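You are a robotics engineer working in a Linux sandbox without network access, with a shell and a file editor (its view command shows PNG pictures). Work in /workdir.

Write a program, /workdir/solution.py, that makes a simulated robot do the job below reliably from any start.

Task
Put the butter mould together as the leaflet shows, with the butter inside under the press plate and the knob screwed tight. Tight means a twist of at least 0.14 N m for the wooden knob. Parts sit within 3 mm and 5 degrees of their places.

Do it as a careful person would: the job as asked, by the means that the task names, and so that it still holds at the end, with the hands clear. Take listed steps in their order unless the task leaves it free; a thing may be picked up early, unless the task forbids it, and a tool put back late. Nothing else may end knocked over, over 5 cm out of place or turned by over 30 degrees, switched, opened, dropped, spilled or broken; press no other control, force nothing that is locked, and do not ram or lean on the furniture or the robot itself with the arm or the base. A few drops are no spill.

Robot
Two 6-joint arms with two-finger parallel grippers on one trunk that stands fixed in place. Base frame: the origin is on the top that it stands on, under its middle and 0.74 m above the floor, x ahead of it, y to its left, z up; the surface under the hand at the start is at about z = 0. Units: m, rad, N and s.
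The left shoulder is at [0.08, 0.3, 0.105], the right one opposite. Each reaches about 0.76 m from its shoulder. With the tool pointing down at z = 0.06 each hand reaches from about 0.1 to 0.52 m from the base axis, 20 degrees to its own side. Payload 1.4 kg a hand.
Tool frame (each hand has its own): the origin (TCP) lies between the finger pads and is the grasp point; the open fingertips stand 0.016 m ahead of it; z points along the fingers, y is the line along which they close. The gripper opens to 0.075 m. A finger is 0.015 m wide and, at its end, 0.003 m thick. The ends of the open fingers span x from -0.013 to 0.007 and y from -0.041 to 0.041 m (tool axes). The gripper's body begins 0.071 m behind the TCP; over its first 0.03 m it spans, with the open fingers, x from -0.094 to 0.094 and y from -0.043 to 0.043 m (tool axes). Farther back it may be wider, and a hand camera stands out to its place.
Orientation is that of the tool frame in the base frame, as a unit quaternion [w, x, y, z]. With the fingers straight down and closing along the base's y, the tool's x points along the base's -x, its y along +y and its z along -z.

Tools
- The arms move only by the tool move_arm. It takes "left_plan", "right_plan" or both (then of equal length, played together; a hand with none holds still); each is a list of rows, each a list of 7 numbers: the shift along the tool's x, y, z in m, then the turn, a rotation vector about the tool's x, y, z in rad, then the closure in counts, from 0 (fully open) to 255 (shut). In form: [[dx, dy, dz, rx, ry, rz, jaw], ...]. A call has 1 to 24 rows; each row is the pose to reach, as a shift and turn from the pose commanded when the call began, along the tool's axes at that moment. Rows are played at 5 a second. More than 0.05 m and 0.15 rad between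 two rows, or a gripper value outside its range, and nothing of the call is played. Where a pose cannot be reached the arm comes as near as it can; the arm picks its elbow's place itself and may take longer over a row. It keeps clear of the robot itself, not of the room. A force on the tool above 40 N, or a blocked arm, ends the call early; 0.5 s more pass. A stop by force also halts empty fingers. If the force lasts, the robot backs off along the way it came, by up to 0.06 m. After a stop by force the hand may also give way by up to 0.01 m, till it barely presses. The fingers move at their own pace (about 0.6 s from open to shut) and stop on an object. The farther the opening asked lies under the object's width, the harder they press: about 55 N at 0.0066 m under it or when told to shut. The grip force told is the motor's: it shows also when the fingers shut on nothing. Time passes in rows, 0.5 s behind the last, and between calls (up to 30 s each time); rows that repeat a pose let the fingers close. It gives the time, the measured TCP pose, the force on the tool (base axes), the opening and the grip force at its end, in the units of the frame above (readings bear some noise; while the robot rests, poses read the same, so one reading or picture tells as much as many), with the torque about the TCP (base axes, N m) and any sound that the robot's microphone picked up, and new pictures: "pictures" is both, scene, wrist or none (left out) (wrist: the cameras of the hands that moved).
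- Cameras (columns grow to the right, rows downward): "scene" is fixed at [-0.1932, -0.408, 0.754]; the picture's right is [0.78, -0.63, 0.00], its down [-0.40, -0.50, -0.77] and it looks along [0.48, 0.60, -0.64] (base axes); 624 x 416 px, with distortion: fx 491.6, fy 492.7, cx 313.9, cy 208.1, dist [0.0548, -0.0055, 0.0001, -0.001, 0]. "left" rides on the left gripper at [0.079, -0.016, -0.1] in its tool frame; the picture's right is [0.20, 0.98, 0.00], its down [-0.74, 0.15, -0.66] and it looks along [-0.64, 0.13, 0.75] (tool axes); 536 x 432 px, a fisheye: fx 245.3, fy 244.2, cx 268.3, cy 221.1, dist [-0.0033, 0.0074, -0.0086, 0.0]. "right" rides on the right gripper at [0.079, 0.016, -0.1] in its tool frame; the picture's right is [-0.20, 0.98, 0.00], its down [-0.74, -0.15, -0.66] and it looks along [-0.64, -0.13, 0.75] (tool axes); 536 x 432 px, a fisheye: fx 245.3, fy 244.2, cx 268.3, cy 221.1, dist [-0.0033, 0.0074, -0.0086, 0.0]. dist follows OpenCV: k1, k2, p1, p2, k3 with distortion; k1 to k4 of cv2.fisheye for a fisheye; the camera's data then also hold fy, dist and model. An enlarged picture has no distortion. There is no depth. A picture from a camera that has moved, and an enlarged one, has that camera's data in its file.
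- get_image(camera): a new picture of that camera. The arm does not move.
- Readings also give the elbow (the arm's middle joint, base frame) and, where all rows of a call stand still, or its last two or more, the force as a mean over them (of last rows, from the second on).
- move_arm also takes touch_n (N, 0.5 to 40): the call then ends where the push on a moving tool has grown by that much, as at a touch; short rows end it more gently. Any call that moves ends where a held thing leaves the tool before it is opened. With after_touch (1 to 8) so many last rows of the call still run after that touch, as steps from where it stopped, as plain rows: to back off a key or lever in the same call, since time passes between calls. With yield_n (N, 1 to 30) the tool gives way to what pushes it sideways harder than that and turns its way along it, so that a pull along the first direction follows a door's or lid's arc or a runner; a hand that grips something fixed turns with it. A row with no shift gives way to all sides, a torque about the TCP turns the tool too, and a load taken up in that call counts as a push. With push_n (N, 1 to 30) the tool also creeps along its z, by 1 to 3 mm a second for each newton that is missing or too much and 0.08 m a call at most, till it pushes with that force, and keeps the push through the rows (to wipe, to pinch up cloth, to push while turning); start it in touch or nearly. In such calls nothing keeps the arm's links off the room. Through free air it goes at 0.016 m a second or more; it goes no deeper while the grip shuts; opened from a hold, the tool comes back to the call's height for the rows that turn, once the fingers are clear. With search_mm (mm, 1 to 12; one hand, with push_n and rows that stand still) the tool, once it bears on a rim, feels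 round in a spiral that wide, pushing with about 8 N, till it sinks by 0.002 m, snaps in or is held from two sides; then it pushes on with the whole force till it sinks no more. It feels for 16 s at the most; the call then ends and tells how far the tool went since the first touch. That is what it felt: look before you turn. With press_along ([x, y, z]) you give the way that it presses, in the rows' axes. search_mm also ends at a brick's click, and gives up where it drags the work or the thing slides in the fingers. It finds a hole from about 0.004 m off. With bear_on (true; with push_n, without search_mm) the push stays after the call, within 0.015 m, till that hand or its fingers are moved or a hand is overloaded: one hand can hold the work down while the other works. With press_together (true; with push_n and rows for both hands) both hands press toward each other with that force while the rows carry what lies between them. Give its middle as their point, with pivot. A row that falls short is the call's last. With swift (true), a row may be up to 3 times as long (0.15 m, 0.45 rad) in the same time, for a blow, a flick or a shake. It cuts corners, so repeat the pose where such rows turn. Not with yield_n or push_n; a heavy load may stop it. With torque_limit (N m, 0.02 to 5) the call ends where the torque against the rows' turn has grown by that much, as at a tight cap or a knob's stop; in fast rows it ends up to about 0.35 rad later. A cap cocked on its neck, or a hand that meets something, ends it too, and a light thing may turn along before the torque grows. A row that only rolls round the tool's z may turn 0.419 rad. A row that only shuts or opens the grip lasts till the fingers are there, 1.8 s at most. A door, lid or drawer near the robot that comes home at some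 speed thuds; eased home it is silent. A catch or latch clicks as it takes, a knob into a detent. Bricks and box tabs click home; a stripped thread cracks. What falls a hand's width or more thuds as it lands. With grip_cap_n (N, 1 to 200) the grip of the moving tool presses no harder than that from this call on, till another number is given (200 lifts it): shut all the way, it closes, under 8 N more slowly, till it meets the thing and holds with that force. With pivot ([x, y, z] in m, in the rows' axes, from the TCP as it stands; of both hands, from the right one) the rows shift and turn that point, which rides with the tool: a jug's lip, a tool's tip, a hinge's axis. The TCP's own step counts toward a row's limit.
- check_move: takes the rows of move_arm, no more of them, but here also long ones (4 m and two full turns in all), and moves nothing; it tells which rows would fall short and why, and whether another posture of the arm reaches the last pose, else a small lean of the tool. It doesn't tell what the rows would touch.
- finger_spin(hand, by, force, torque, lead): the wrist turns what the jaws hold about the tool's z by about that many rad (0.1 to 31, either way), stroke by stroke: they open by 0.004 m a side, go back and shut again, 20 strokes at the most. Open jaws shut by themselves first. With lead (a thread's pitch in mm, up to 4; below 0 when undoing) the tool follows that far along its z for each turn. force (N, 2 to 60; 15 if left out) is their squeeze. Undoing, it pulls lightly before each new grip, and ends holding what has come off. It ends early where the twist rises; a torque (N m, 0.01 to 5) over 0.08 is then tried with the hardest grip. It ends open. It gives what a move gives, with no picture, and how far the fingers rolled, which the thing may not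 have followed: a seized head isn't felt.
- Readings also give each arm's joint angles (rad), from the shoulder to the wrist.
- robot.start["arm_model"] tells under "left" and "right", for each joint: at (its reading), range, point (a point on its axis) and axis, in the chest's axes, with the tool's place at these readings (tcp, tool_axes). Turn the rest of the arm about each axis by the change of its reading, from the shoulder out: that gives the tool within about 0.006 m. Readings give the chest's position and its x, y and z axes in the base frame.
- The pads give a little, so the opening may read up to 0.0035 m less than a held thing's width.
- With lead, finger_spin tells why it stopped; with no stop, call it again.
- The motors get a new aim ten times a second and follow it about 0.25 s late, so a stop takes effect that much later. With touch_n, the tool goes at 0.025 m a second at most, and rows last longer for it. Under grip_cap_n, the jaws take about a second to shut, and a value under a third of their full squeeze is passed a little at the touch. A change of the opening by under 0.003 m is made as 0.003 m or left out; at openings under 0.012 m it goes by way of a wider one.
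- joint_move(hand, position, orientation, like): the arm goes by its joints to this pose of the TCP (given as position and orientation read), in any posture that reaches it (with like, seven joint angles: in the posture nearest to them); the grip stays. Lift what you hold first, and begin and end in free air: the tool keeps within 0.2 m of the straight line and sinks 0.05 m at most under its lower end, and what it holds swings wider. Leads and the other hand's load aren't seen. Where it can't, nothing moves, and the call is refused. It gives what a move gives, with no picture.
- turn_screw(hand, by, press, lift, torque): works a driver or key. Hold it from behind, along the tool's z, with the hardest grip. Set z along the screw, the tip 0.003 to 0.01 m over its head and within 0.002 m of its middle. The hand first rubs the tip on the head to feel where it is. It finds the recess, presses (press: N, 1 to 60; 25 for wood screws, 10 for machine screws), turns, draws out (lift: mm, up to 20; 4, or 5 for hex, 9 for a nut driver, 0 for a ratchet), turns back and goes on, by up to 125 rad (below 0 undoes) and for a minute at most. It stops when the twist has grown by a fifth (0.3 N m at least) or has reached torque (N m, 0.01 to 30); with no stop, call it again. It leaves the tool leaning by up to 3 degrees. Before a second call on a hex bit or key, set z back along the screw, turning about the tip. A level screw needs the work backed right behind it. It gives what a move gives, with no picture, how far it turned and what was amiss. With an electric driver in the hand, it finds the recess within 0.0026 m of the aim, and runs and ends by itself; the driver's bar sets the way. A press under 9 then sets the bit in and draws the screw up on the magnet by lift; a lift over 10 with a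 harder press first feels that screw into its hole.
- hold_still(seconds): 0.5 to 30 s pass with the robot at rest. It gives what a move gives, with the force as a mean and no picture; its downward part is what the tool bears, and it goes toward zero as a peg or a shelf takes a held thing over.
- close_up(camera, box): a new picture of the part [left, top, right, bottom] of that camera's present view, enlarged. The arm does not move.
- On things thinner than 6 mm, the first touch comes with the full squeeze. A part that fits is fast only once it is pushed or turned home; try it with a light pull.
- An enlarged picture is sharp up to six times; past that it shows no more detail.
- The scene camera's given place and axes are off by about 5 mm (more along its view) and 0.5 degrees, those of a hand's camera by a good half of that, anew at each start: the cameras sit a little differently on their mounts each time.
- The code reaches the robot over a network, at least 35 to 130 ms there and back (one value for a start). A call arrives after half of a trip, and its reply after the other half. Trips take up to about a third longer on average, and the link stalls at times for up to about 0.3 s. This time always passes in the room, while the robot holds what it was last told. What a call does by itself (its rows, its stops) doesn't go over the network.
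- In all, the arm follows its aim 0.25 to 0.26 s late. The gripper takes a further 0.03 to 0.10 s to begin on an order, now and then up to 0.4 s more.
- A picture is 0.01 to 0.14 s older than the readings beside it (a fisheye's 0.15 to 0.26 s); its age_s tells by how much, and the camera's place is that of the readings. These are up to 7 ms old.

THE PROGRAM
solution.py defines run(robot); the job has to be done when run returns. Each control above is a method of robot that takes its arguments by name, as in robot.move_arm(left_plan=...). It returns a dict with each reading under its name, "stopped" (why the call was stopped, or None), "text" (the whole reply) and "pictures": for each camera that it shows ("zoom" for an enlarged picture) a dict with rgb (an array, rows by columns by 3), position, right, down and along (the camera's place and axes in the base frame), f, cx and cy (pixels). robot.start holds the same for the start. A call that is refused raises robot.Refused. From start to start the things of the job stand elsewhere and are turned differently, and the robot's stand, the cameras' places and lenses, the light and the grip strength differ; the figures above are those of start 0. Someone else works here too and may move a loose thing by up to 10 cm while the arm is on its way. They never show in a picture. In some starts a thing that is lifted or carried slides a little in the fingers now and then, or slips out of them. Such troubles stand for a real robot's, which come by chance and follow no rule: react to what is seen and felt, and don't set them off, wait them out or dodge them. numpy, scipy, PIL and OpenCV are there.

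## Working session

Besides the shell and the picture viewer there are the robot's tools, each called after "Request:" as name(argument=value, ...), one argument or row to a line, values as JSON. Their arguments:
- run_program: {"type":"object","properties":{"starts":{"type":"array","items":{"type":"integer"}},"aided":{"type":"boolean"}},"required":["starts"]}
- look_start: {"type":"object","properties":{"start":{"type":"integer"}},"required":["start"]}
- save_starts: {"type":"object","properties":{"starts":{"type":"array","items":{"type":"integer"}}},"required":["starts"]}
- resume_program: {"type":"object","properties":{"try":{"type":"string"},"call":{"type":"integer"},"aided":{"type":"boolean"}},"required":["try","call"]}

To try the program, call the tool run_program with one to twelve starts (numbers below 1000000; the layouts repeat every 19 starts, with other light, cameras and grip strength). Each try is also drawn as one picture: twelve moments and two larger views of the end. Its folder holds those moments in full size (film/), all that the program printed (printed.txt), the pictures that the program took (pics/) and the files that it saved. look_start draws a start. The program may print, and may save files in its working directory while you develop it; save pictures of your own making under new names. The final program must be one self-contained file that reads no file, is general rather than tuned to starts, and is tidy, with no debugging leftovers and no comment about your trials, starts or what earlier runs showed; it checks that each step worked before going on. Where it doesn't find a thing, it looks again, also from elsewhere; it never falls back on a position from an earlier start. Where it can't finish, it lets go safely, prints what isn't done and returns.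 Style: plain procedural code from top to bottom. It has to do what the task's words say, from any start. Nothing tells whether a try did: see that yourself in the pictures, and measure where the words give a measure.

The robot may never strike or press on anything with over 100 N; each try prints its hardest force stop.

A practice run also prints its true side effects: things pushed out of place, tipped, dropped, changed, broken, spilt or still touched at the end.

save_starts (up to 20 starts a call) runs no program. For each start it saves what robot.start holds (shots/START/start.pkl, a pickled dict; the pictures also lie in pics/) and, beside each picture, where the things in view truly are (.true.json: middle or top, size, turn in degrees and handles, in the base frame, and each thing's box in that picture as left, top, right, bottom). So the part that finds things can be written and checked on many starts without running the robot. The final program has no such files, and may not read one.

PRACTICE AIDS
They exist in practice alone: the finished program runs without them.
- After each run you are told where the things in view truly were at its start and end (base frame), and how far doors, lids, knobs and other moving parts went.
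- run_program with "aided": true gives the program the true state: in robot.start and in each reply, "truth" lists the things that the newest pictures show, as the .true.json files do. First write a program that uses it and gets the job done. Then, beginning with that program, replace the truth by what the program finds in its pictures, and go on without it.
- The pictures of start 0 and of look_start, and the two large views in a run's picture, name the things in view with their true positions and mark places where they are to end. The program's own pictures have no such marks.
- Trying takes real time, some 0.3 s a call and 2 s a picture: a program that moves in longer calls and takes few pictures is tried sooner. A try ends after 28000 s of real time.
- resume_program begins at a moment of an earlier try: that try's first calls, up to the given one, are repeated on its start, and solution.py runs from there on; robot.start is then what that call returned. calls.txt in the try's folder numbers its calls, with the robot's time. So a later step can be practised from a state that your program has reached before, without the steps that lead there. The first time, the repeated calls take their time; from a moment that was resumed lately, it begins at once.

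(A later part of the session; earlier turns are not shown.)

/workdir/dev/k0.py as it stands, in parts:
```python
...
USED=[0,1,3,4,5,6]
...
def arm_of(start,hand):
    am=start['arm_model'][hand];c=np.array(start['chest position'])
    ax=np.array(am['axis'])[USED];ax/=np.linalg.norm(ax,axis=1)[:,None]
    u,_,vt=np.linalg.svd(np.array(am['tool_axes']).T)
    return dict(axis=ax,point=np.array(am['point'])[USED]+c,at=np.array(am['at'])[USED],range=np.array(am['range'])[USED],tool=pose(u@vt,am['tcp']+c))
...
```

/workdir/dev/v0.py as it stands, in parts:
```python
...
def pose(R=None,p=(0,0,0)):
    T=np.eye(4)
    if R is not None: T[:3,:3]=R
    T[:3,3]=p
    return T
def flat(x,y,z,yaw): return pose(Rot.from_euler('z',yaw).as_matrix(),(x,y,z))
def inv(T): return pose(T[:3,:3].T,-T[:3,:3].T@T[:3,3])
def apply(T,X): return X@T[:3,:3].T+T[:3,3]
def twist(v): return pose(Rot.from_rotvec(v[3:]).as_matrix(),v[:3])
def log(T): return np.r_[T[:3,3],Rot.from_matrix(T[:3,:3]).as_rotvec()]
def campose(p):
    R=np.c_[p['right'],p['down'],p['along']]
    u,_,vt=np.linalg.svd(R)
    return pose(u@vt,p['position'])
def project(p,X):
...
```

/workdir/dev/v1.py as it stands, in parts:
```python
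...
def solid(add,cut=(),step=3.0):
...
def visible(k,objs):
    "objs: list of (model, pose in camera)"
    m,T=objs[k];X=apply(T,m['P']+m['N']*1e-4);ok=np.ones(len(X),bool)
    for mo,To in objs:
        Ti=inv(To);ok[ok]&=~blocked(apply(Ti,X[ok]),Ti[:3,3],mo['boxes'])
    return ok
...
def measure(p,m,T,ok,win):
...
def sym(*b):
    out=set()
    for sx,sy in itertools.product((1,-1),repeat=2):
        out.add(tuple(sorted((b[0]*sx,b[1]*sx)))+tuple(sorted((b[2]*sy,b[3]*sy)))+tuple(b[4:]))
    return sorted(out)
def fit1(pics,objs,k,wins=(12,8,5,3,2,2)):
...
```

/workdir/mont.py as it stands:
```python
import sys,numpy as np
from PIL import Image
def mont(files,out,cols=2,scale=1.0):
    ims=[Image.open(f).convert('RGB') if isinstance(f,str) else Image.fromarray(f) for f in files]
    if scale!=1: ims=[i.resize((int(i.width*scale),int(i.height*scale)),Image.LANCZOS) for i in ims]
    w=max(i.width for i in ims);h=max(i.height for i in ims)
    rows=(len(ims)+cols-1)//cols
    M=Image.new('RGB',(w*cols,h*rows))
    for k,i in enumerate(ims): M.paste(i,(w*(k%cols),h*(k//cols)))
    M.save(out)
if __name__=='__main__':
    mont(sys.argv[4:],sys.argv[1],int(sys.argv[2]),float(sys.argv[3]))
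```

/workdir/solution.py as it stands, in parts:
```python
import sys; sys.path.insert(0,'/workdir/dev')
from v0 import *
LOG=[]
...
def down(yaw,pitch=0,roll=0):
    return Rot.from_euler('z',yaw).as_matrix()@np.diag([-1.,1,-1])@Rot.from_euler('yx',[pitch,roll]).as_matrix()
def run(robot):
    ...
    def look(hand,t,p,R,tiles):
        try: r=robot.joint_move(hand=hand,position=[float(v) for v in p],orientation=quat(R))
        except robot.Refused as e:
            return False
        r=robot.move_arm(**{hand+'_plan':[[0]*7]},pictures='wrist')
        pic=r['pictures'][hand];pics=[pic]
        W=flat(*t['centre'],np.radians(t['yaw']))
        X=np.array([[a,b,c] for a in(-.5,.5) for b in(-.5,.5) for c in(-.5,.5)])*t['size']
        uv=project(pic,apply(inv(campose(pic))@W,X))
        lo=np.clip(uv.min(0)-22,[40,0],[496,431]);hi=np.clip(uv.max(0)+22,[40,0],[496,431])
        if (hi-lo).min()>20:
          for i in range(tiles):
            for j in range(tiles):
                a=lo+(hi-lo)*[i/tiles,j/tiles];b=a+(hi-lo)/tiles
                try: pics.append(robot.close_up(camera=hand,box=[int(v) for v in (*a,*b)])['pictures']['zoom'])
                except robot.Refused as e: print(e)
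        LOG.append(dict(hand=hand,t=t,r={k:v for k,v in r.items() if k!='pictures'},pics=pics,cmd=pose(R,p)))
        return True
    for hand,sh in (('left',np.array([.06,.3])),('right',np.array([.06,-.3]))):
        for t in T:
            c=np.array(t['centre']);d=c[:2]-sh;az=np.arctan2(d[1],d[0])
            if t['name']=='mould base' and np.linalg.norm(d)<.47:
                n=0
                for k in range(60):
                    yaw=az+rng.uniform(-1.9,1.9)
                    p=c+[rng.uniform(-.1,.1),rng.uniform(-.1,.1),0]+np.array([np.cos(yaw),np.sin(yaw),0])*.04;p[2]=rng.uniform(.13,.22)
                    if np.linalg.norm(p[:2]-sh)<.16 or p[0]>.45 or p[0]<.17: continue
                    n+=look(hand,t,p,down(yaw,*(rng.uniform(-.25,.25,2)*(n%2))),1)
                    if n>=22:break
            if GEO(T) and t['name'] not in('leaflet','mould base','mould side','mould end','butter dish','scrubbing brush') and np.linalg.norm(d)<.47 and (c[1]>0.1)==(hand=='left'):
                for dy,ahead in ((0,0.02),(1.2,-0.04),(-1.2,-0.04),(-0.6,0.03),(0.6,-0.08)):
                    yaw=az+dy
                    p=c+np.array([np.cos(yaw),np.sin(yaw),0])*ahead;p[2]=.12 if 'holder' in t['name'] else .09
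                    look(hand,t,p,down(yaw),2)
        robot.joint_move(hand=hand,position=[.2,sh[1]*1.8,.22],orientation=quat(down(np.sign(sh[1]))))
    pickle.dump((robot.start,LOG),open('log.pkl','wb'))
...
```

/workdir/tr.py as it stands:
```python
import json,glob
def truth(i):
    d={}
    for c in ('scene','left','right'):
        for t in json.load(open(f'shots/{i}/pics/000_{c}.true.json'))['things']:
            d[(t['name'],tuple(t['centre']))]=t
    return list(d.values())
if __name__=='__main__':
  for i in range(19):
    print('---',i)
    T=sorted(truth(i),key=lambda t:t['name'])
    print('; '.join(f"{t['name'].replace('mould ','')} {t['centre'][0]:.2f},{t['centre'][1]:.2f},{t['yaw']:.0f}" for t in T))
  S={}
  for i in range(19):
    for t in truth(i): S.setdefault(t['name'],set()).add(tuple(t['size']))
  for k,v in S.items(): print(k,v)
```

```bash
cd /workdir; python3 - <<'E'
s=open('solution.py').read()
s=s.replace("from v0 import *","from k0 import *")
s=s.replace("        try: r=robot.joint_move(","        if ik(arm_of(robot.start,hand),pose(R,p))[1]<.03: return False\n        try: r=robot.joint_move(")
s=s.replace("for k in range(60)","for k in range(300)").replace("rng.uniform(.13,.22)","rng.uniform(.115,.19)").replace("(n%2)","(1.5*(n%2))")
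s=s.replace("np.linalg.norm(d)<.47 and (c[1]>0.1)==(hand=='left')","np.linalg.norm(d)<.49 and (c[1]>0.0)==(hand=='left')")
s=s.replace("look(hand,t,p,down(yaw),2)","look(hand,t,p,down(yaw),2) or look(hand,t,p,down(az,-.4)@Rot.from_euler('z',-dy).as_matrix(),2)")
s=s.replace("position=[.2,sh[1]*1.8,.22]","position=[.2,sh[1]*1.8,.16]")
open('solution.py','w').write(s)
E
```

```text
(no output)
```

Request:
run_program(
  starts=[7,8,17],
  aided=true,
)

```text
start 7: the program ran to its end; ended at 147 s after 278 calls; force stops 0; side effects: none; picture: runs/006_start7/film.png
truly, at the start (base frame, m): mould base middle [0.356, 0.331, 0.011], turned 3.0 degrees; mould side middle [0.227, 0.528, 0.045], turned 117.0 degrees; mould end middle [0.449, 0.529, 0.04], turned -58.0 degrees; mould clamp middle [0.337, -0.133, 0.02], turned -51.0 degrees; mould side middle [0.281, 0.556, 0.045], turned 117.0 degrees; mould end middle [0.48, 0.478, 0.04], turned -58.0 degrees; mould clamp middle [0.327, 0.171, 0.02], turned -86.0 degrees; butter block middle [0.472, 0.057, 0.029], turned -85.0 degrees; press plate middle [0.327, -0.014, 0.016], turned -16.0 degrees; wooden knob middle [0.342, 0.063, 0.019], turned -174.0 degrees; side holder middle [0.254, 0.542, 0.012], turned -63.0 degrees; end holder middle [0.465, 0.503, 0.012], turned -58.0 degrees; butter dish middle [0.472, 0.057, 0.005], turned -85.0 degrees
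truly, at the end (base frame, m): mould base middle [0.356, 0.331, 0.011], turned 3.0 degrees; mould side middle [0.227, 0.528, 0.045], turned 117.0 degrees; mould end middle [0.449, 0.529, 0.04], turned -58.0 degrees; mould clamp middle [0.337, -0.133, 0.02], turned -51.0 degrees; mould side middle [0.281, 0.556, 0.045], turned 117.0 degrees; mould end middle [0.48, 0.478, 0.04], turned -58.0 degrees; mould clamp middle [0.327, 0.171, 0.02], turned -86.0 degrees; butter block middle [0.472, 0.057, 0.029], turned -85.0 degrees; press plate middle [0.327, -0.014, 0.016], turned -16.0 degrees; wooden knob middle [0.245, 0.073, 0.022], turned -36.0 degrees; side holder middle [0.254, 0.542, 0.012], turned -63.0 degrees; end holder middle [0.465, 0.503, 0.012], turned -58.0 degrees

start 8: the program ran to its end; ended at 105 s after 134 calls; force stops 0; side effects: none; picture: runs/006_start8/film.png
truly, at the start (base frame, m): mould base middle [0.287, 0.02, 0.011], turned -179.0 degrees; mould side middle [0.205, 0.26, 0.045], turned 84.0 degrees; mould end middle [0.468, 0.196, 0.04], turned -79.0 degrees; mould clamp middle [0.326, -0.144, 0.02], turned 9.0 degrees; mould side middle [0.265, 0.253, 0.045], turned 84.0 degrees; mould end middle [0.48, 0.137, 0.04], turned -79.0 degrees; mould clamp middle [0.2, -0.349, 0.02], turned 141.0 degrees; butter block middle [0.469, -0.229, 0.029], turned -85.0 degrees; press plate middle [0.445, -0.411, 0.016], turned -34.0 degrees; wooden knob middle [0.272, -0.218, 0.019], turned 131.0 degrees; butter dish middle [0.469, -0.229, 0.005], turned -85.0 degrees; end holder middle [0.474, 0.167, 0.012], turned -79.0 degrees; side holder middle [0.235, 0.257, 0.012], turned -96.0 degrees; leaflet middle [0.65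, -0.05, 0.133], turned -92.0 degrees; scrubbing brush middle [0.71, 0.473, 0.042], turned -96.0 degrees
truly, at the end (base frame, m): mould base middle [0.287, 0.02, 0.011], turned -179.0 degrees; mould side middle [0.205, 0.26, 0.045], turned 84.0 degrees; mould end middle [0.468, 0.196, 0.04], turned -79.0 degrees; mould clamp middle [0.326, -0.144, 0.02], turned 9.0 degrees; mould side middle [0.265, 0.253, 0.045], turned 84.0 degrees; mould end middle [0.48, 0.137, 0.04], turned -79.0 degrees; mould clamp middle [0.2, -0.349, 0.02], turned 141.0 degrees; butter block middle [0.469, -0.229, 0.029], turned -85.0 degrees; press plate middle [0.445, -0.411, 0.016], turned -34.0 degrees; wooden knob middle [0.272, -0.218, 0.019], turned 131.0 degrees; side holder middle [0.235, 0.257, 0.012], turned -96.0 degrees

start 17: the program ran to its end; ended at 97 s after 134 calls; force stops 0; side effects: none; picture: runs/006_start17/film.png
truly, at the start (base frame, m): mould base middle [0.3, 0.012, 0.011], turned -156.0 degrees; mould side middle [0.231, 0.3, 0.045], turned 114.0 degrees; mould end middle [0.452, 0.262, 0.04], turned -84.0 degrees; mould clamp middle [0.193, -0.159, 0.02], turned -81.0 degrees; mould side middle [0.286, 0.324, 0.045], turned 114.0 degrees; mould end middle [0.458, 0.202, 0.04], turned -84.0 degrees; mould clamp middle [0.191, -0.422, 0.02], turned 88.0 degrees; butter block middle [0.458, -0.221, 0.029], turned -90.0 degrees; press plate middle [0.477, -0.381, 0.016], turned -20.0 degrees; wooden knob middle [0.291, -0.146, 0.019], turned 57.0 degrees; end holder middle [0.455, 0.232, 0.012], turned -84.0 degrees; butter dish middle [0.458, -0.221, 0.005], turned -90.0 degrees; side holder middle [0.259, 0.312, 0.012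], turned -66.0 degrees; leaflet middle [0.667, -0.058, 0.133], turned -94.0 degrees; scrubbing brush middle [0.71, 0.473, 0.042], turned -96.0 degrees
truly, at the end (base frame, m): mould base middle [0.3, 0.012, 0.011], turned -156.0 degrees; mould side middle [0.231, 0.3, 0.045], turned 114.0 degrees; mould end middle [0.452, 0.262, 0.04], turned -84.0 degrees; mould clamp middle [0.193, -0.159, 0.02], turned -81.0 degrees; mould side middle [0.286, 0.324, 0.045], turned 114.0 degrees; mould end middle [0.458, 0.202, 0.04], turned -84.0 degrees; mould clamp middle [0.191, -0.422, 0.02], turned 88.0 degrees; butter block middle [0.458, -0.221, 0.029], turned -90.0 degrees; press plate middle [0.477, -0.381, 0.016], turned -20.0 degrees; wooden knob middle [0.291, -0.146, 0.019], turned 57.0 degrees; side holder middle [0.259, 0.312, 0.012], turned -66.0 degrees; end holder middle [0.455, 0.232, 0.012], turned -84.0 degrees; butter dish middle [0.458, -0.221, 0.005], turned -90.0 degrees
```

```bash
cd /workdir/dev; cat > t2.py <<'E'
from v1 import *
from k0 import *
import sys; sys.path.append('..')
from mont import mont
np.set_printoptions(suppress=True,linewidth=170,precision=2)
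base=solid([(-120,120,-62,62,0,22)],sym(-101,101,27,43,10,22))
def score(p,objs):
    m,T=objs[0];x=measure(p,m,T,visible(0,objs),2)
    if x is None: return 0
    X=apply(T,m['P'][x['idx']]);r=(x['m']*X).sum(1)/np.linalg.norm(X,axis=1)*p['f']
    return (np.exp(-r*r)*x['w']/p['f']).sum()
res={}
rng=np.random.default_rng(0)
for s in (7,8,17):
    start,L=pickle.load(open(f'../runs/006_start{s}/log.pkl','rb'))
    prev={}
    for e in L:
        if e['t']['name']!='mould base':continue
        pics=e['pics'];C=campose(pics[0]);t=e['t'];W=flat(*t['centre'][:2],0,np.radians(t['yaw']))
        best=(-1,None)
        for k in range(10):
            D=prev.get(e['hand'],np.eye(4))@twist(rng.normal(size=6)*np.r_[[.003]*3,[.03]*3]*(k>0))
            objs=[(base,inv(C@D)@W)]
            try: fit1(pics[:1],objs,0,(14,10,7,5,3))
            except Exception: continue
            sc=score(pics[0],objs)
            if sc>best[0]:best=(sc,objs)
        objs=best[1];r=fit1(pics,objs,0,(3,2,2))[3]
        C2=W@inv(objs[0][1]);prev[e['hand']]=inv(C)@C2
        e['TW']=objs[0][1];e['sc']=best[0]
        q=np.array(e['r'][e['hand']+'_joint angles'])[USED]
        res.setdefault((s,e['hand']),[]).append(dict(q=q,C=C,C2=C2,sc=best[0],r=e['r'],cmd=e['cmd'],A=arm_of(start,e['hand']),med=np.median(np.abs(r))))
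        for p in pics:p.pop('L',None)
    pickle.dump((start,L),open(f'fit{s}.pkl','wb'))
pickle.dump(res,open('kin.pkl','wb'))
for k in ((7,'left'),(8,'right')):
  print(k)
  for d in res[k][:14]:
    print(d['q'],'%4.0f %.2f'%(d['sc'],d['med']),log(inv(d['C'])@d['C2'])*np.r_[[1e3]*3,[57.3]*3])
start,L=pickle.load(open(f'../runs/006_start7/log.pkl','rb'))
o=[]
for e in L:
    k=[t for t in e['r']['truth'] if t['name']=='wooden knob']
    if k and (not o or o[-1]!=k[0]['centre']): o.append(k[0]['centre']);print(e['r']['clock'],e['hand'],e['t']['name'],k[0],e['r'][e['hand']+'_position'])
mont([e['pics'][0]['rgb'] for e in L if e['t']['name']=='wooden knob'][:4],'../pics/a.png',2)
E
time python3 t2.py
```

```text
Traceback (most recent call last):
  File "/workdir/dev/t2.py", line 28, in <module>
    objs=best[1];r=fit1(pics,objs,0,(3,2,2))[3]
                   ~~~~^^^^^^^^^^^^^^^^^^^^^
  File "/workdir/dev/v1.py", line 88, in fit1
    m,T=objs[k];ok=visible(k,objs)
        ~~~~^^^
TypeError: 'NoneType' object is not subscriptable

real	0m35.656s
user	0m34.488s
sys	0m1.313s
```

View /workdir/pics/a.png

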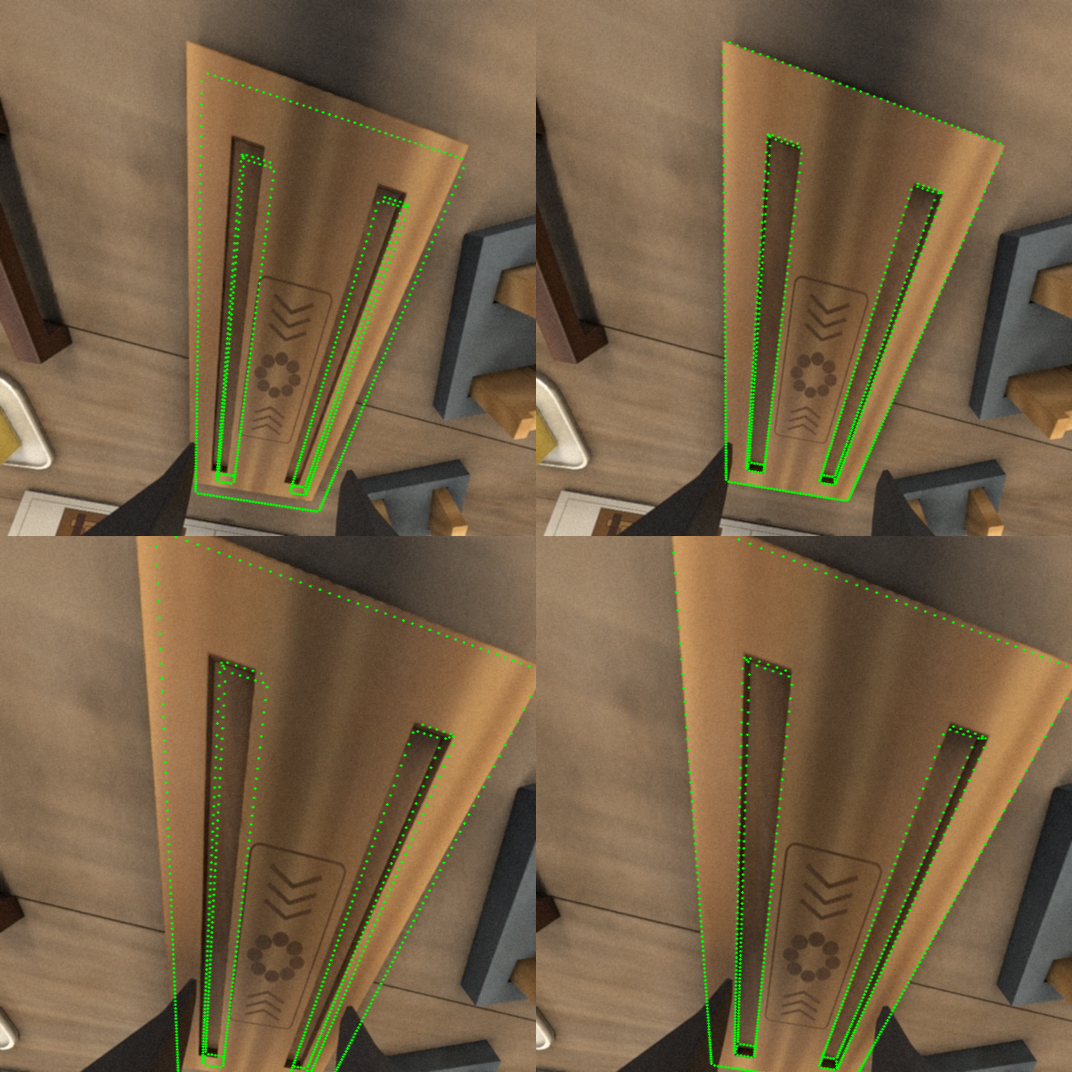

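```bash
cd /workdir/dev; sed -i 's/        objs=best\[1\];r=/        if best[0]<30: continue\n        objs=best[1];r=/; s/prev\[e\[.hand.\]\]=inv(C)@C2/prev[e["hand"]]=inv(C)@C2 if best[0]>250 else prev.get(e["hand"],np.eye(4))/' t2.py; time python3 t2.py
```

```text
(7, 'left')
[-0.14  0.33  1.37  1.44  1.57 -0.75]  486 0.51 [ -2.82 -10.92  -6.07  -3.72   2.76   1.53]
[ 0.47  0.19  1.64  1.33  1.82 -0.81]  454 0.22 [-10.29  -4.54  -4.93  -3.63   3.42   0.53]
[-0.44  0.14  1.71  1.29  1.58  1.16]  451 0.25 [ 9.55  4.55  2.87 -0.75 -2.49 -3.06]
[-0.57  0.09  1.72  1.36  1.73  0.79]  387 0.23 [ 9.83 11.44 13.91  2.21 -1.84 -2.73]
[-0.24  0.1   1.76  1.28  1.58  0.58]  486 0.30 [11.19 -4.16 -0.05 -2.76 -1.78 -2.45]
[-0.1  -0.34  2.12  1.23  1.8   1.9 ]  499 0.29 [ 6.47 10.88 -3.3   2.45 -1.99 -3.91]
[-0.24  0.05  1.69  1.4   1.58  0.61]  508 0.28 [11.6  -4.55  0.02 -2.81 -1.96 -2.39]
[0.23 0.19 1.59 1.23 1.72 0.12]  502 0.32 [ 1.06 -6.63 -7.2  -3.95 -0.13 -2.17]
[ 0.35  0.18  1.63  1.33  1.58 -1.15]  355 0.25 [-7.43 -1.1  -3.65 -2.14  3.54  2.03]
[-0.32  0.38  1.35  1.25  1.28  0.3 ]  425 0.35 [12.09 -4.59 -5.46 -3.56 -1.41 -0.75]
[-0.17  0.29  1.39  1.46  1.56  0.47]  520 0.28 [10.14 -7.71 -1.98 -3.48 -1.59 -2.12]
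[-0.52 -0.29  2.01  1.09  1.73  1.39]  298 0.26 [ 3.48 11.14  0.53  0.08 -1.82 -3.54]
[-0.2  -0.1   1.88  1.35  1.58 -1.93]  277 0.53 [-16.84 -25.86  21.46  -5.22  -0.48   2.18]
[-0.07  0.23  1.36  1.45  1.91  1.17]  247 0.40 [ 53.23 -31.14   9.01  -6.47 -13.9   -8.55]
(8, 'right')
[0.82 0.56 1.13 1.44 1.56 0.42]  389 0.28 [ 91.28   3.39  10.18   2.36 -19.69 -13.7 ]
[0.8  0.39 1.4  1.35 1.43 0.87]  206 0.60 [ 70.62   8.16  22.98   4.64 -16.35  -9.9 ]
[1.03 0.35 1.3  1.49 1.56 0.08]  400 0.41 [57.19 25.68 11.98  1.84 -9.51 -3.56]
[1.06 0.34 1.4  1.35 1.83 2.01]  266 0.33 [-8.83 68.44 31.82 12.86 -1.67  7.57]
[0.98 0.54 1.14 1.46 1.58 0.63]  245 0.55 [ 51.25  -8.08  22.3   -0.37 -11.98  -7.06]
[ 1.22  0.52  0.98  1.38  1.62 -0.06]  452 0.38 [15.58  0.13  7.3  -2.45  0.11  4.07]
[0.61 0.62 1.02 1.48 1.58 1.15]  371 0.36 [ 1.57  2.54 -0.48  1.09  0.54  4.96]
[0.58 0.3  1.51 1.01 1.39 0.81]  328 0.37 [ 1.82  0.36 -2.62 -0.36  1.52  4.36]
[1.02 0.43 1.28 1.43 1.57 0.3 ]  443 0.53 [14.39 -4.38  3.61 -1.64  0.46  4.32]
[0.69 0.27 1.27 1.47 1.8  1.59]  270 0.33 [  3.05 -16.01 -18.88  -2.96   0.84   3.4 ]
[ 0.94  0.47  1.16  1.51  1.58 -0.47]  347 0.54 [  2.21 -14.82   3.34  -6.04   0.81   4.28]
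[0.9  0.48 1.18 1.19 1.62 0.03]  353 0.24 [ 86.61  30.19  40.87  15.19 -13.4  -17.05]
[0.75 0.5  1.22 1.42 1.58 0.81]  246 0.56 [ 85.88  36.63  24.11  15.86 -13.53 -14.2 ]
[ 1.    0.5   1.16  1.27  1.45 -1.2 ]  162 0.29 [124.62   3.77  40.66  12.01 -21.94 -21.75]
2.3 left mould base {'name': 'wooden knob', 'centre': [0.342, 0.063, 0.019], 'size': [0.032, 0.032, 0.038], 'yaw': -174.0, 'tilt': 0, 'foot_top_z': [0.0, 0.038]} [0.3764, 0.3733, 0.1419]
78.8 left wooden knob {'name': 'wooden knob', 'centre': [0.245, 0.073, 0.022], 'size': [0.032, 0.032, 0.038], 'yaw': -36.0, 'tilt': 127, 'foot_top_z': [-0.006, 0.05]} [0.3569, 0.0495, 0.0872]
real	1m2.403s
user	1m0.537s
sys	0m1.900s
```

```bash
cd /workdir/dev; python3 - <<'E'
import pickle,sys,numpy as np
sys.path.append('..')
from mont import mont
start,L=pickle.load(open(f'../runs/006_start7/log.pkl','rb'))
ims=[]
for e in L[22:]:
    k=[t for t in e['r']['truth'] if t['name']=='wooden knob']
    if 60<e['r']['clock']<84:
        print(e['r']['clock'],e['t']['name'],k and k[0]['centre'],e['r'][e['hand']+'_position'],e['r'][e['hand']+'_orientation']);ims.append(e['pics'][0]['rgb'])
mont(ims[-6:],'../pics/a.png',3,.75)
E
sed -n '125,160p' ../runs/006_start7/calls.txt | tr '\n' ';'
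```

```text
62.6 mould clamp [0.342, 0.063, 0.019] [0.2483, 0.1583, 0.0893] [-0.004, -0.072, 0.997, 0.002]
65.4 butter block [0.342, 0.063, 0.019] [0.4863, 0.0453, 0.0946] [0.191, 0.258, 0.946, -0.055]
68.1 butter block [0.342, 0.063, 0.019] [0.4413, 0.0313, 0.0892] [0.128, -0.321, 0.926, -0.152]
71.2 butter block [0.342, 0.063, 0.019] [0.4782, 0.0976, 0.0882] [0.187, 0.744, 0.638, 0.064]
73.7 butter block [0.342, 0.063, 0.019] [0.4844, 0.0309, 0.0913] [0.198, 0.526, 0.827, 0.004]
76.3 butter block [0.342, 0.063, 0.019] [0.3923, 0.0518, 0.09] [0.002, -0.032, 1.0, 0.0]
78.8 wooden knob [0.245, 0.073, 0.022] [0.3569, 0.0495, 0.0872] [-0.003, 0.341, 0.94, 0.001]
81.5 wooden knob [0.245, 0.073, 0.022] [0.308, 0.0424, 0.0889] [-0.002, -0.245, 0.969, 0.001]
125 76.8 s close_up;126 76.9 s close_up;127 78.0 s joint_move;128 78.8 s move_arm;129 78.9 s close_up;130 79.1 s close_up;131 79.2 s close_up;132 79.3 s close_up;133 80.6 s joint_move;134 81.5 s move_arm;135 81.6 s close_up;136 81.7 s close_up;137 81.9 s close_up;138 82.0 s close_up;139 83.7 s joint_move;140 84.5 s move_arm;141 84.6 s close_up;142 84.8 s close_up;143 84.9 s close_up;144 85.0 s close_up;145 86.1 s joint_move;146 86.9 s move_arm;147 87.0 s close_up;148 87.2 s close_up;149 87.3 s close_up;150 87.4 s close_up;151 88.7 s joint_move;152 89.5 s move_arm;153 89.7 s close_up;154 89.8 s close_up;155 89.9 s close_up;156 90.0 s close_up;157 92.0 s joint_move;158 92.8 s move_arm;159 92.9 s close_up;160 93.0 s close_up;
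```

View /workdir/pics/a.png

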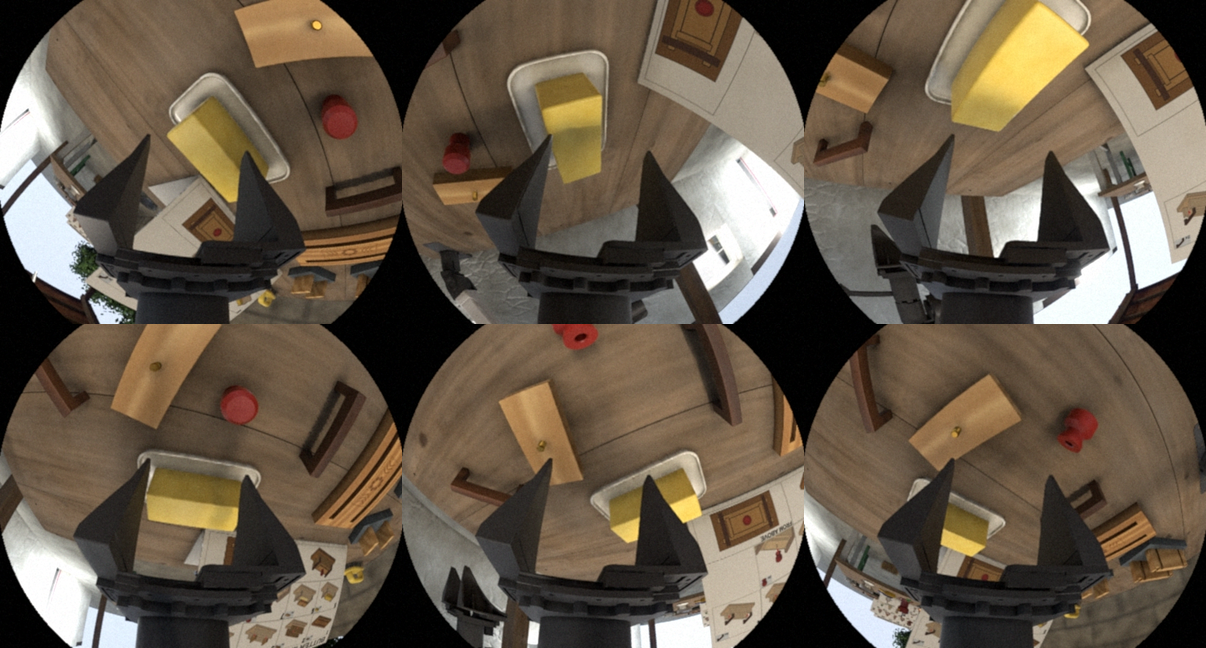

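```bash
cd /workdir
cd dev; cat > t3.py <<'E'
from v1 import *
import sys,os; sys.path.append('..');os.chdir('..')
from tr import truth
from mont import mont
names=['mould base','mould side','mould clamp','butter block','press plate','wooden knob','side holder','butter dish']
np.set_printoptions(suppress=True,precision=2,linewidth=150)
def chroma(p):
    L=np.log(cv2.GaussianBlur(p['rgb'].astype(np.float32),(0,0),1)+4)
    F=np.dstack([L.mean(2),L[...,0]-L[...,1],L[...,1]-L[...,2]])
    X=np.stack(np.meshgrid(np.arange(.08,.56,.01),np.arange(-.35,.65,.01),[0]),-1).reshape(-1,3)
    Xc=apply(inv(campose(p)),X);uv=project(p,Xc[Xc[:,2]>.02]).round().astype(int);h,w=L.shape[:2]
    uv=uv[(uv>=0).all(1)&(uv<[w,h]).all(1)]
    f=F[uv[:,1],uv[:,0]];m=np.median(f,0)
    return F,m
ims=[]
for i in range(19):
    s=pickle.load(open(f'shots/{i}/start.pkl','rb'));p=s['pictures']['scene'];F,m=chroma(p);o=''
    for t in sorted(truth(i),key=lambda t:t['name']):
        if t['name'] in ('mould base','butter block','press plate','wooden knob') or (t['name']=='mould clamp' and 'clamp' not in o):
            X=np.array(t['centre'])+[0,0,.012*(t['name']=='mould clamp')];u,v=project(p,apply(inv(campose(p)),X)).round().astype(int)
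            if 0<u<623 and 0<v<415:o+=' '+t['name'].split()[-1]+str(F[v,u]-m)
    print(i,m,chroma(s['pictures']['left'])[1],o)
    if i in(1,5,10): ims+=[p['rgb'],np.clip((F-m)*[80,400,250]+110,0,255).astype(np.uint8)]
mont(ims,'pics/a.png',2,.9)
E
python3 t3.py
```

```text
0 [4.62 0.2  0.21] [4.54 0.14 0.2 ]  block[ 0.57 -0.06  0.45] base[-0.25  0.1   0.19] clamp[-0.32  0.12 -0.03] plate[ 0.59 -0.15 -0.2 ] knob[-0.3   0.59 -0.12]
1 [4.76 0.18 0.18] [4.5  0.16 0.18]  block[ 0.56 -0.12  0.38] base[0.24 0.11 0.2 ] clamp[-0.25  0.12 -0.02] plate[0.32 0.06 0.21] knob[ 0.25  0.25 -0.2 ]
2 [4.7  0.18 0.23] [4.58 0.21 0.25]  block[ 0.56 -0.1   0.38] base[0.14 0.13 0.21] clamp[-0.38  0.14  0.  ] plate[0.32 0.07 0.21] knob[-0.93  0.93  0.04]
3 [4.66 0.19 0.24] [4.46 0.17 0.24]  block[-0.37 -0.15 -0.2 ] base[0.15 0.12 0.18] clamp[-0.22  0.09 -0.03] plate[0.44 0.04 0.18] knob[-1.47  0.52  0.01]
4 [4.54 0.17 0.19] [4.58 0.2  0.22]  block[ 0.69 -0.07  0.41] base[0.32 0.12 0.21] clamp[-0.18  0.16  0.02] plate[0.04 0.09 0.15] knob[-0.91  0.86  0.01]
5 [4.56 0.09 0.13] [4.28 0.17 0.19]  block[ 0.35 -0.01  0.52] base[-0.25  0.09  0.09] clamp[ 0.75 -0.15 -0.2 ] plate[0.28 0.07 0.23] knob[ 0.75 -0.14 -0.19]
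6 [4.62 0.19 0.25] [4.04 0.24 0.28]  block[-1.08 -0.12 -0.16] base[0.29 0.09 0.15] clamp[-0.43  0.08  0.02] plate[0.31 0.07 0.24] knob[-0.94  0.82  0.1 ]
7 [4.73 0.19 0.25] [4.65 0.2  0.25]  block[ 0.31 -0.05  0.5 ] base[0.18 0.13 0.24] clamp[-0.11  0.09 -0.04] plate[0.4  0.04 0.14] knob[-0.7   0.86 -0.02]
8 [4.75 0.18 0.21] [4.5  0.17 0.2 ]  block[ 0.65 -0.17  0.23] base[0.01 0.16 0.23] clamp[ 0.03  0.02 -0.  ] plate[0.22 0.04 0.17] knob[-0.43  0.58 -0.06]
9 [4.56 0.14 0.18] [4.53 0.21 0.22]  block[ 0.71 -0.1   0.25] base[0.23 0.11 0.17] clamp[-0.1   0.09  0.  ] plate[0.04 0.05 0.11] knob[-0.4   0.62 -0.16]
10 [4.36 0.21 0.23] [4.54 0.17 0.24]  block[-0.92 -0.07 -0.21] base[0.18 0.14 0.25] clamp[-0.22  0.08 -0.04] plate[0.19 0.05 0.3 ] knob[ 0.36  0.18 -0.16]
11 [4.76 0.17 0.19] [4.8  0.16 0.17]  block[ 0.57 -0.13  0.28] base[0.35 0.07 0.11] clamp[ 0.74 -0.18 -0.2 ] plate[-0.02  0.1   0.33] knob[-0.19  0.75 -0.14]
12 [4.73 0.22 0.28] [4.51 0.25 0.32]  block[-0.62 -0.06 -0.16] base[-0.74  0.33  0.49] clamp[-0.45  0.07  0.02] plate[0.09 0.04 0.09] knob[ 0.37 -0.17 -0.25]
13 [4.84 0.16 0.2 ] [4.66 0.17 0.23]  block[ 0.57 -0.16  0.23] base[0.24 0.11 0.16] clamp[ 0.55 -0.13 -0.21] plate[0.3  0.03 0.16] knob[-0.18  0.56 -0.17]
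14 [4.58 0.17 0.22] [4.51 0.19 0.2 ]  block[ 0.42 -0.17 -0.16] base[0.18 0.14 0.27] clamp[0.06 0.01 0.01] plate[0.25 0.04 0.13] knob[-1.18 -0.21 -0.28]
15 [4.7  0.18 0.25] [4.41 0.17 0.24]  block[ 0.62 -0.11  0.31] base[-0.46  0.12  0.2 ] clamp[-0.09  0.05 -0.01] plate[ 0.45 -0.02  0.14] knob[ 0.2   0.37 -0.16]
16 [4.8  0.2  0.22] [4.56 0.22 0.22]  block[ 0.38 -0.04  0.32] base[0.22 0.13 0.23] clamp[-0.76  0.28  0.21] plate[ 0.5  -0.01  0.16] knob[-1.02  0.87  0.13]
17 [4.78 0.19 0.23] [4.37 0.19 0.24]  block[ 0.51 -0.14  0.38] base[-0.05  0.17  0.22] clamp[-0.22  0.13 -0.05] plate[0.41 0.01 0.09] knob[-0.3   0.63 -0.13]
18 [4.65 0.16 0.23] [4.56 0.15 0.24]  block[ 0.51 -0.06  0.36] base[0.09 0.15 0.2 ] clamp[-0.21  0.07 -0.06] plate[0.43 0.03 0.13] knob[-0.72  0.84 -0.02]
```

View /workdir/pics/a.png

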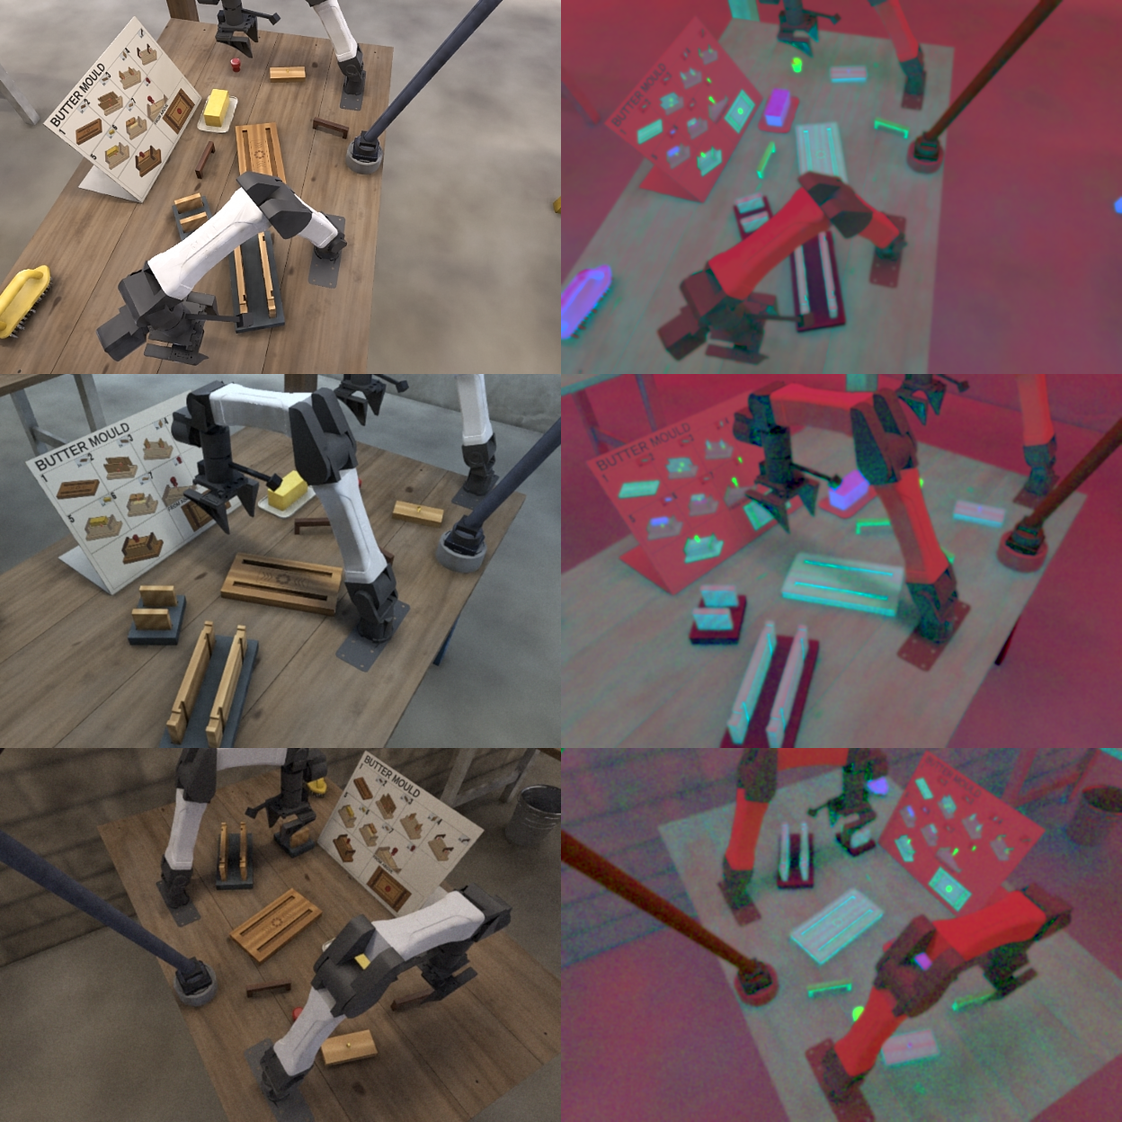

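Request:
save_starts(
  starts=[19,20,21,22,23,24,25,26,27,28,29,30,31,32,33,34,35,36,37],
)

```text
shots/19: start.pkl, pics/000_scene.true.json, pics/000_right.true.json, pics/000_left.true.json
shots/20: start.pkl, pics/000_scene.true.json, pics/000_right.true.json, pics/000_left.true.json
shots/21: start.pkl, pics/000_scene.true.json, pics/000_right.true.json, pics/000_left.true.json
shots/22: start.pkl, pics/000_scene.true.json, pics/000_right.true.json, pics/000_left.true.json
shots/23: start.pkl, pics/000_scene.true.json, pics/000_right.true.json, pics/000_left.true.json
shots/24: start.pkl, pics/000_scene.true.json, pics/000_right.true.json, pics/000_left.true.json
shots/25: start.pkl, pics/000_scene.true.json, pics/000_right.true.json, pics/000_left.true.json
shots/26: start.pkl, pics/000_scene.true.json, pics/000_right.true.json, pics/000_left.true.json
shots/27: start.pkl, pics/000_scene.true.json, pics/000_right.true.json, pics/000_left.true.json
shots/28: start.pkl, pics/000_scene.true.json, pics/000_right.true.json, pics/000_left.true.json
shots/29: start.pkl, pics/000_scene.true.json, pics/000_right.true.json, pics/000_left.true.json
shots/30: start.pkl, pics/000_scene.true.json, pics/000_right.true.json, pics/000_left.true.json
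shots/31: start.pkl, pics/000_scene.true.json, pics/000_right.true.json, pics/000_left.true.json
shots/32: start.pkl, pics/000_scene.true.json, pics/000_right.true.json, pics/000_left.true.json
shots/33: start.pkl, pics/000_scene.true.json, pics/000_right.true.json, pics/000_left.true.json
shots/34: start.pkl, pics/000_scene.true.json, pics/000_right.true.json, pics/000_left.true.json
shots/35: start.pkl, pics/000_scene.true.json, pics/000_right.true.json, pics/000_left.true.json
shots/36: start.pkl, pics/000_scene.true.json, pics/000_right.true.json, pics/000_left.true.json
shots/37: start.pkl, pics/000_scene.true.json, pics/000_right.true.json, pics/000_left.true.json
```

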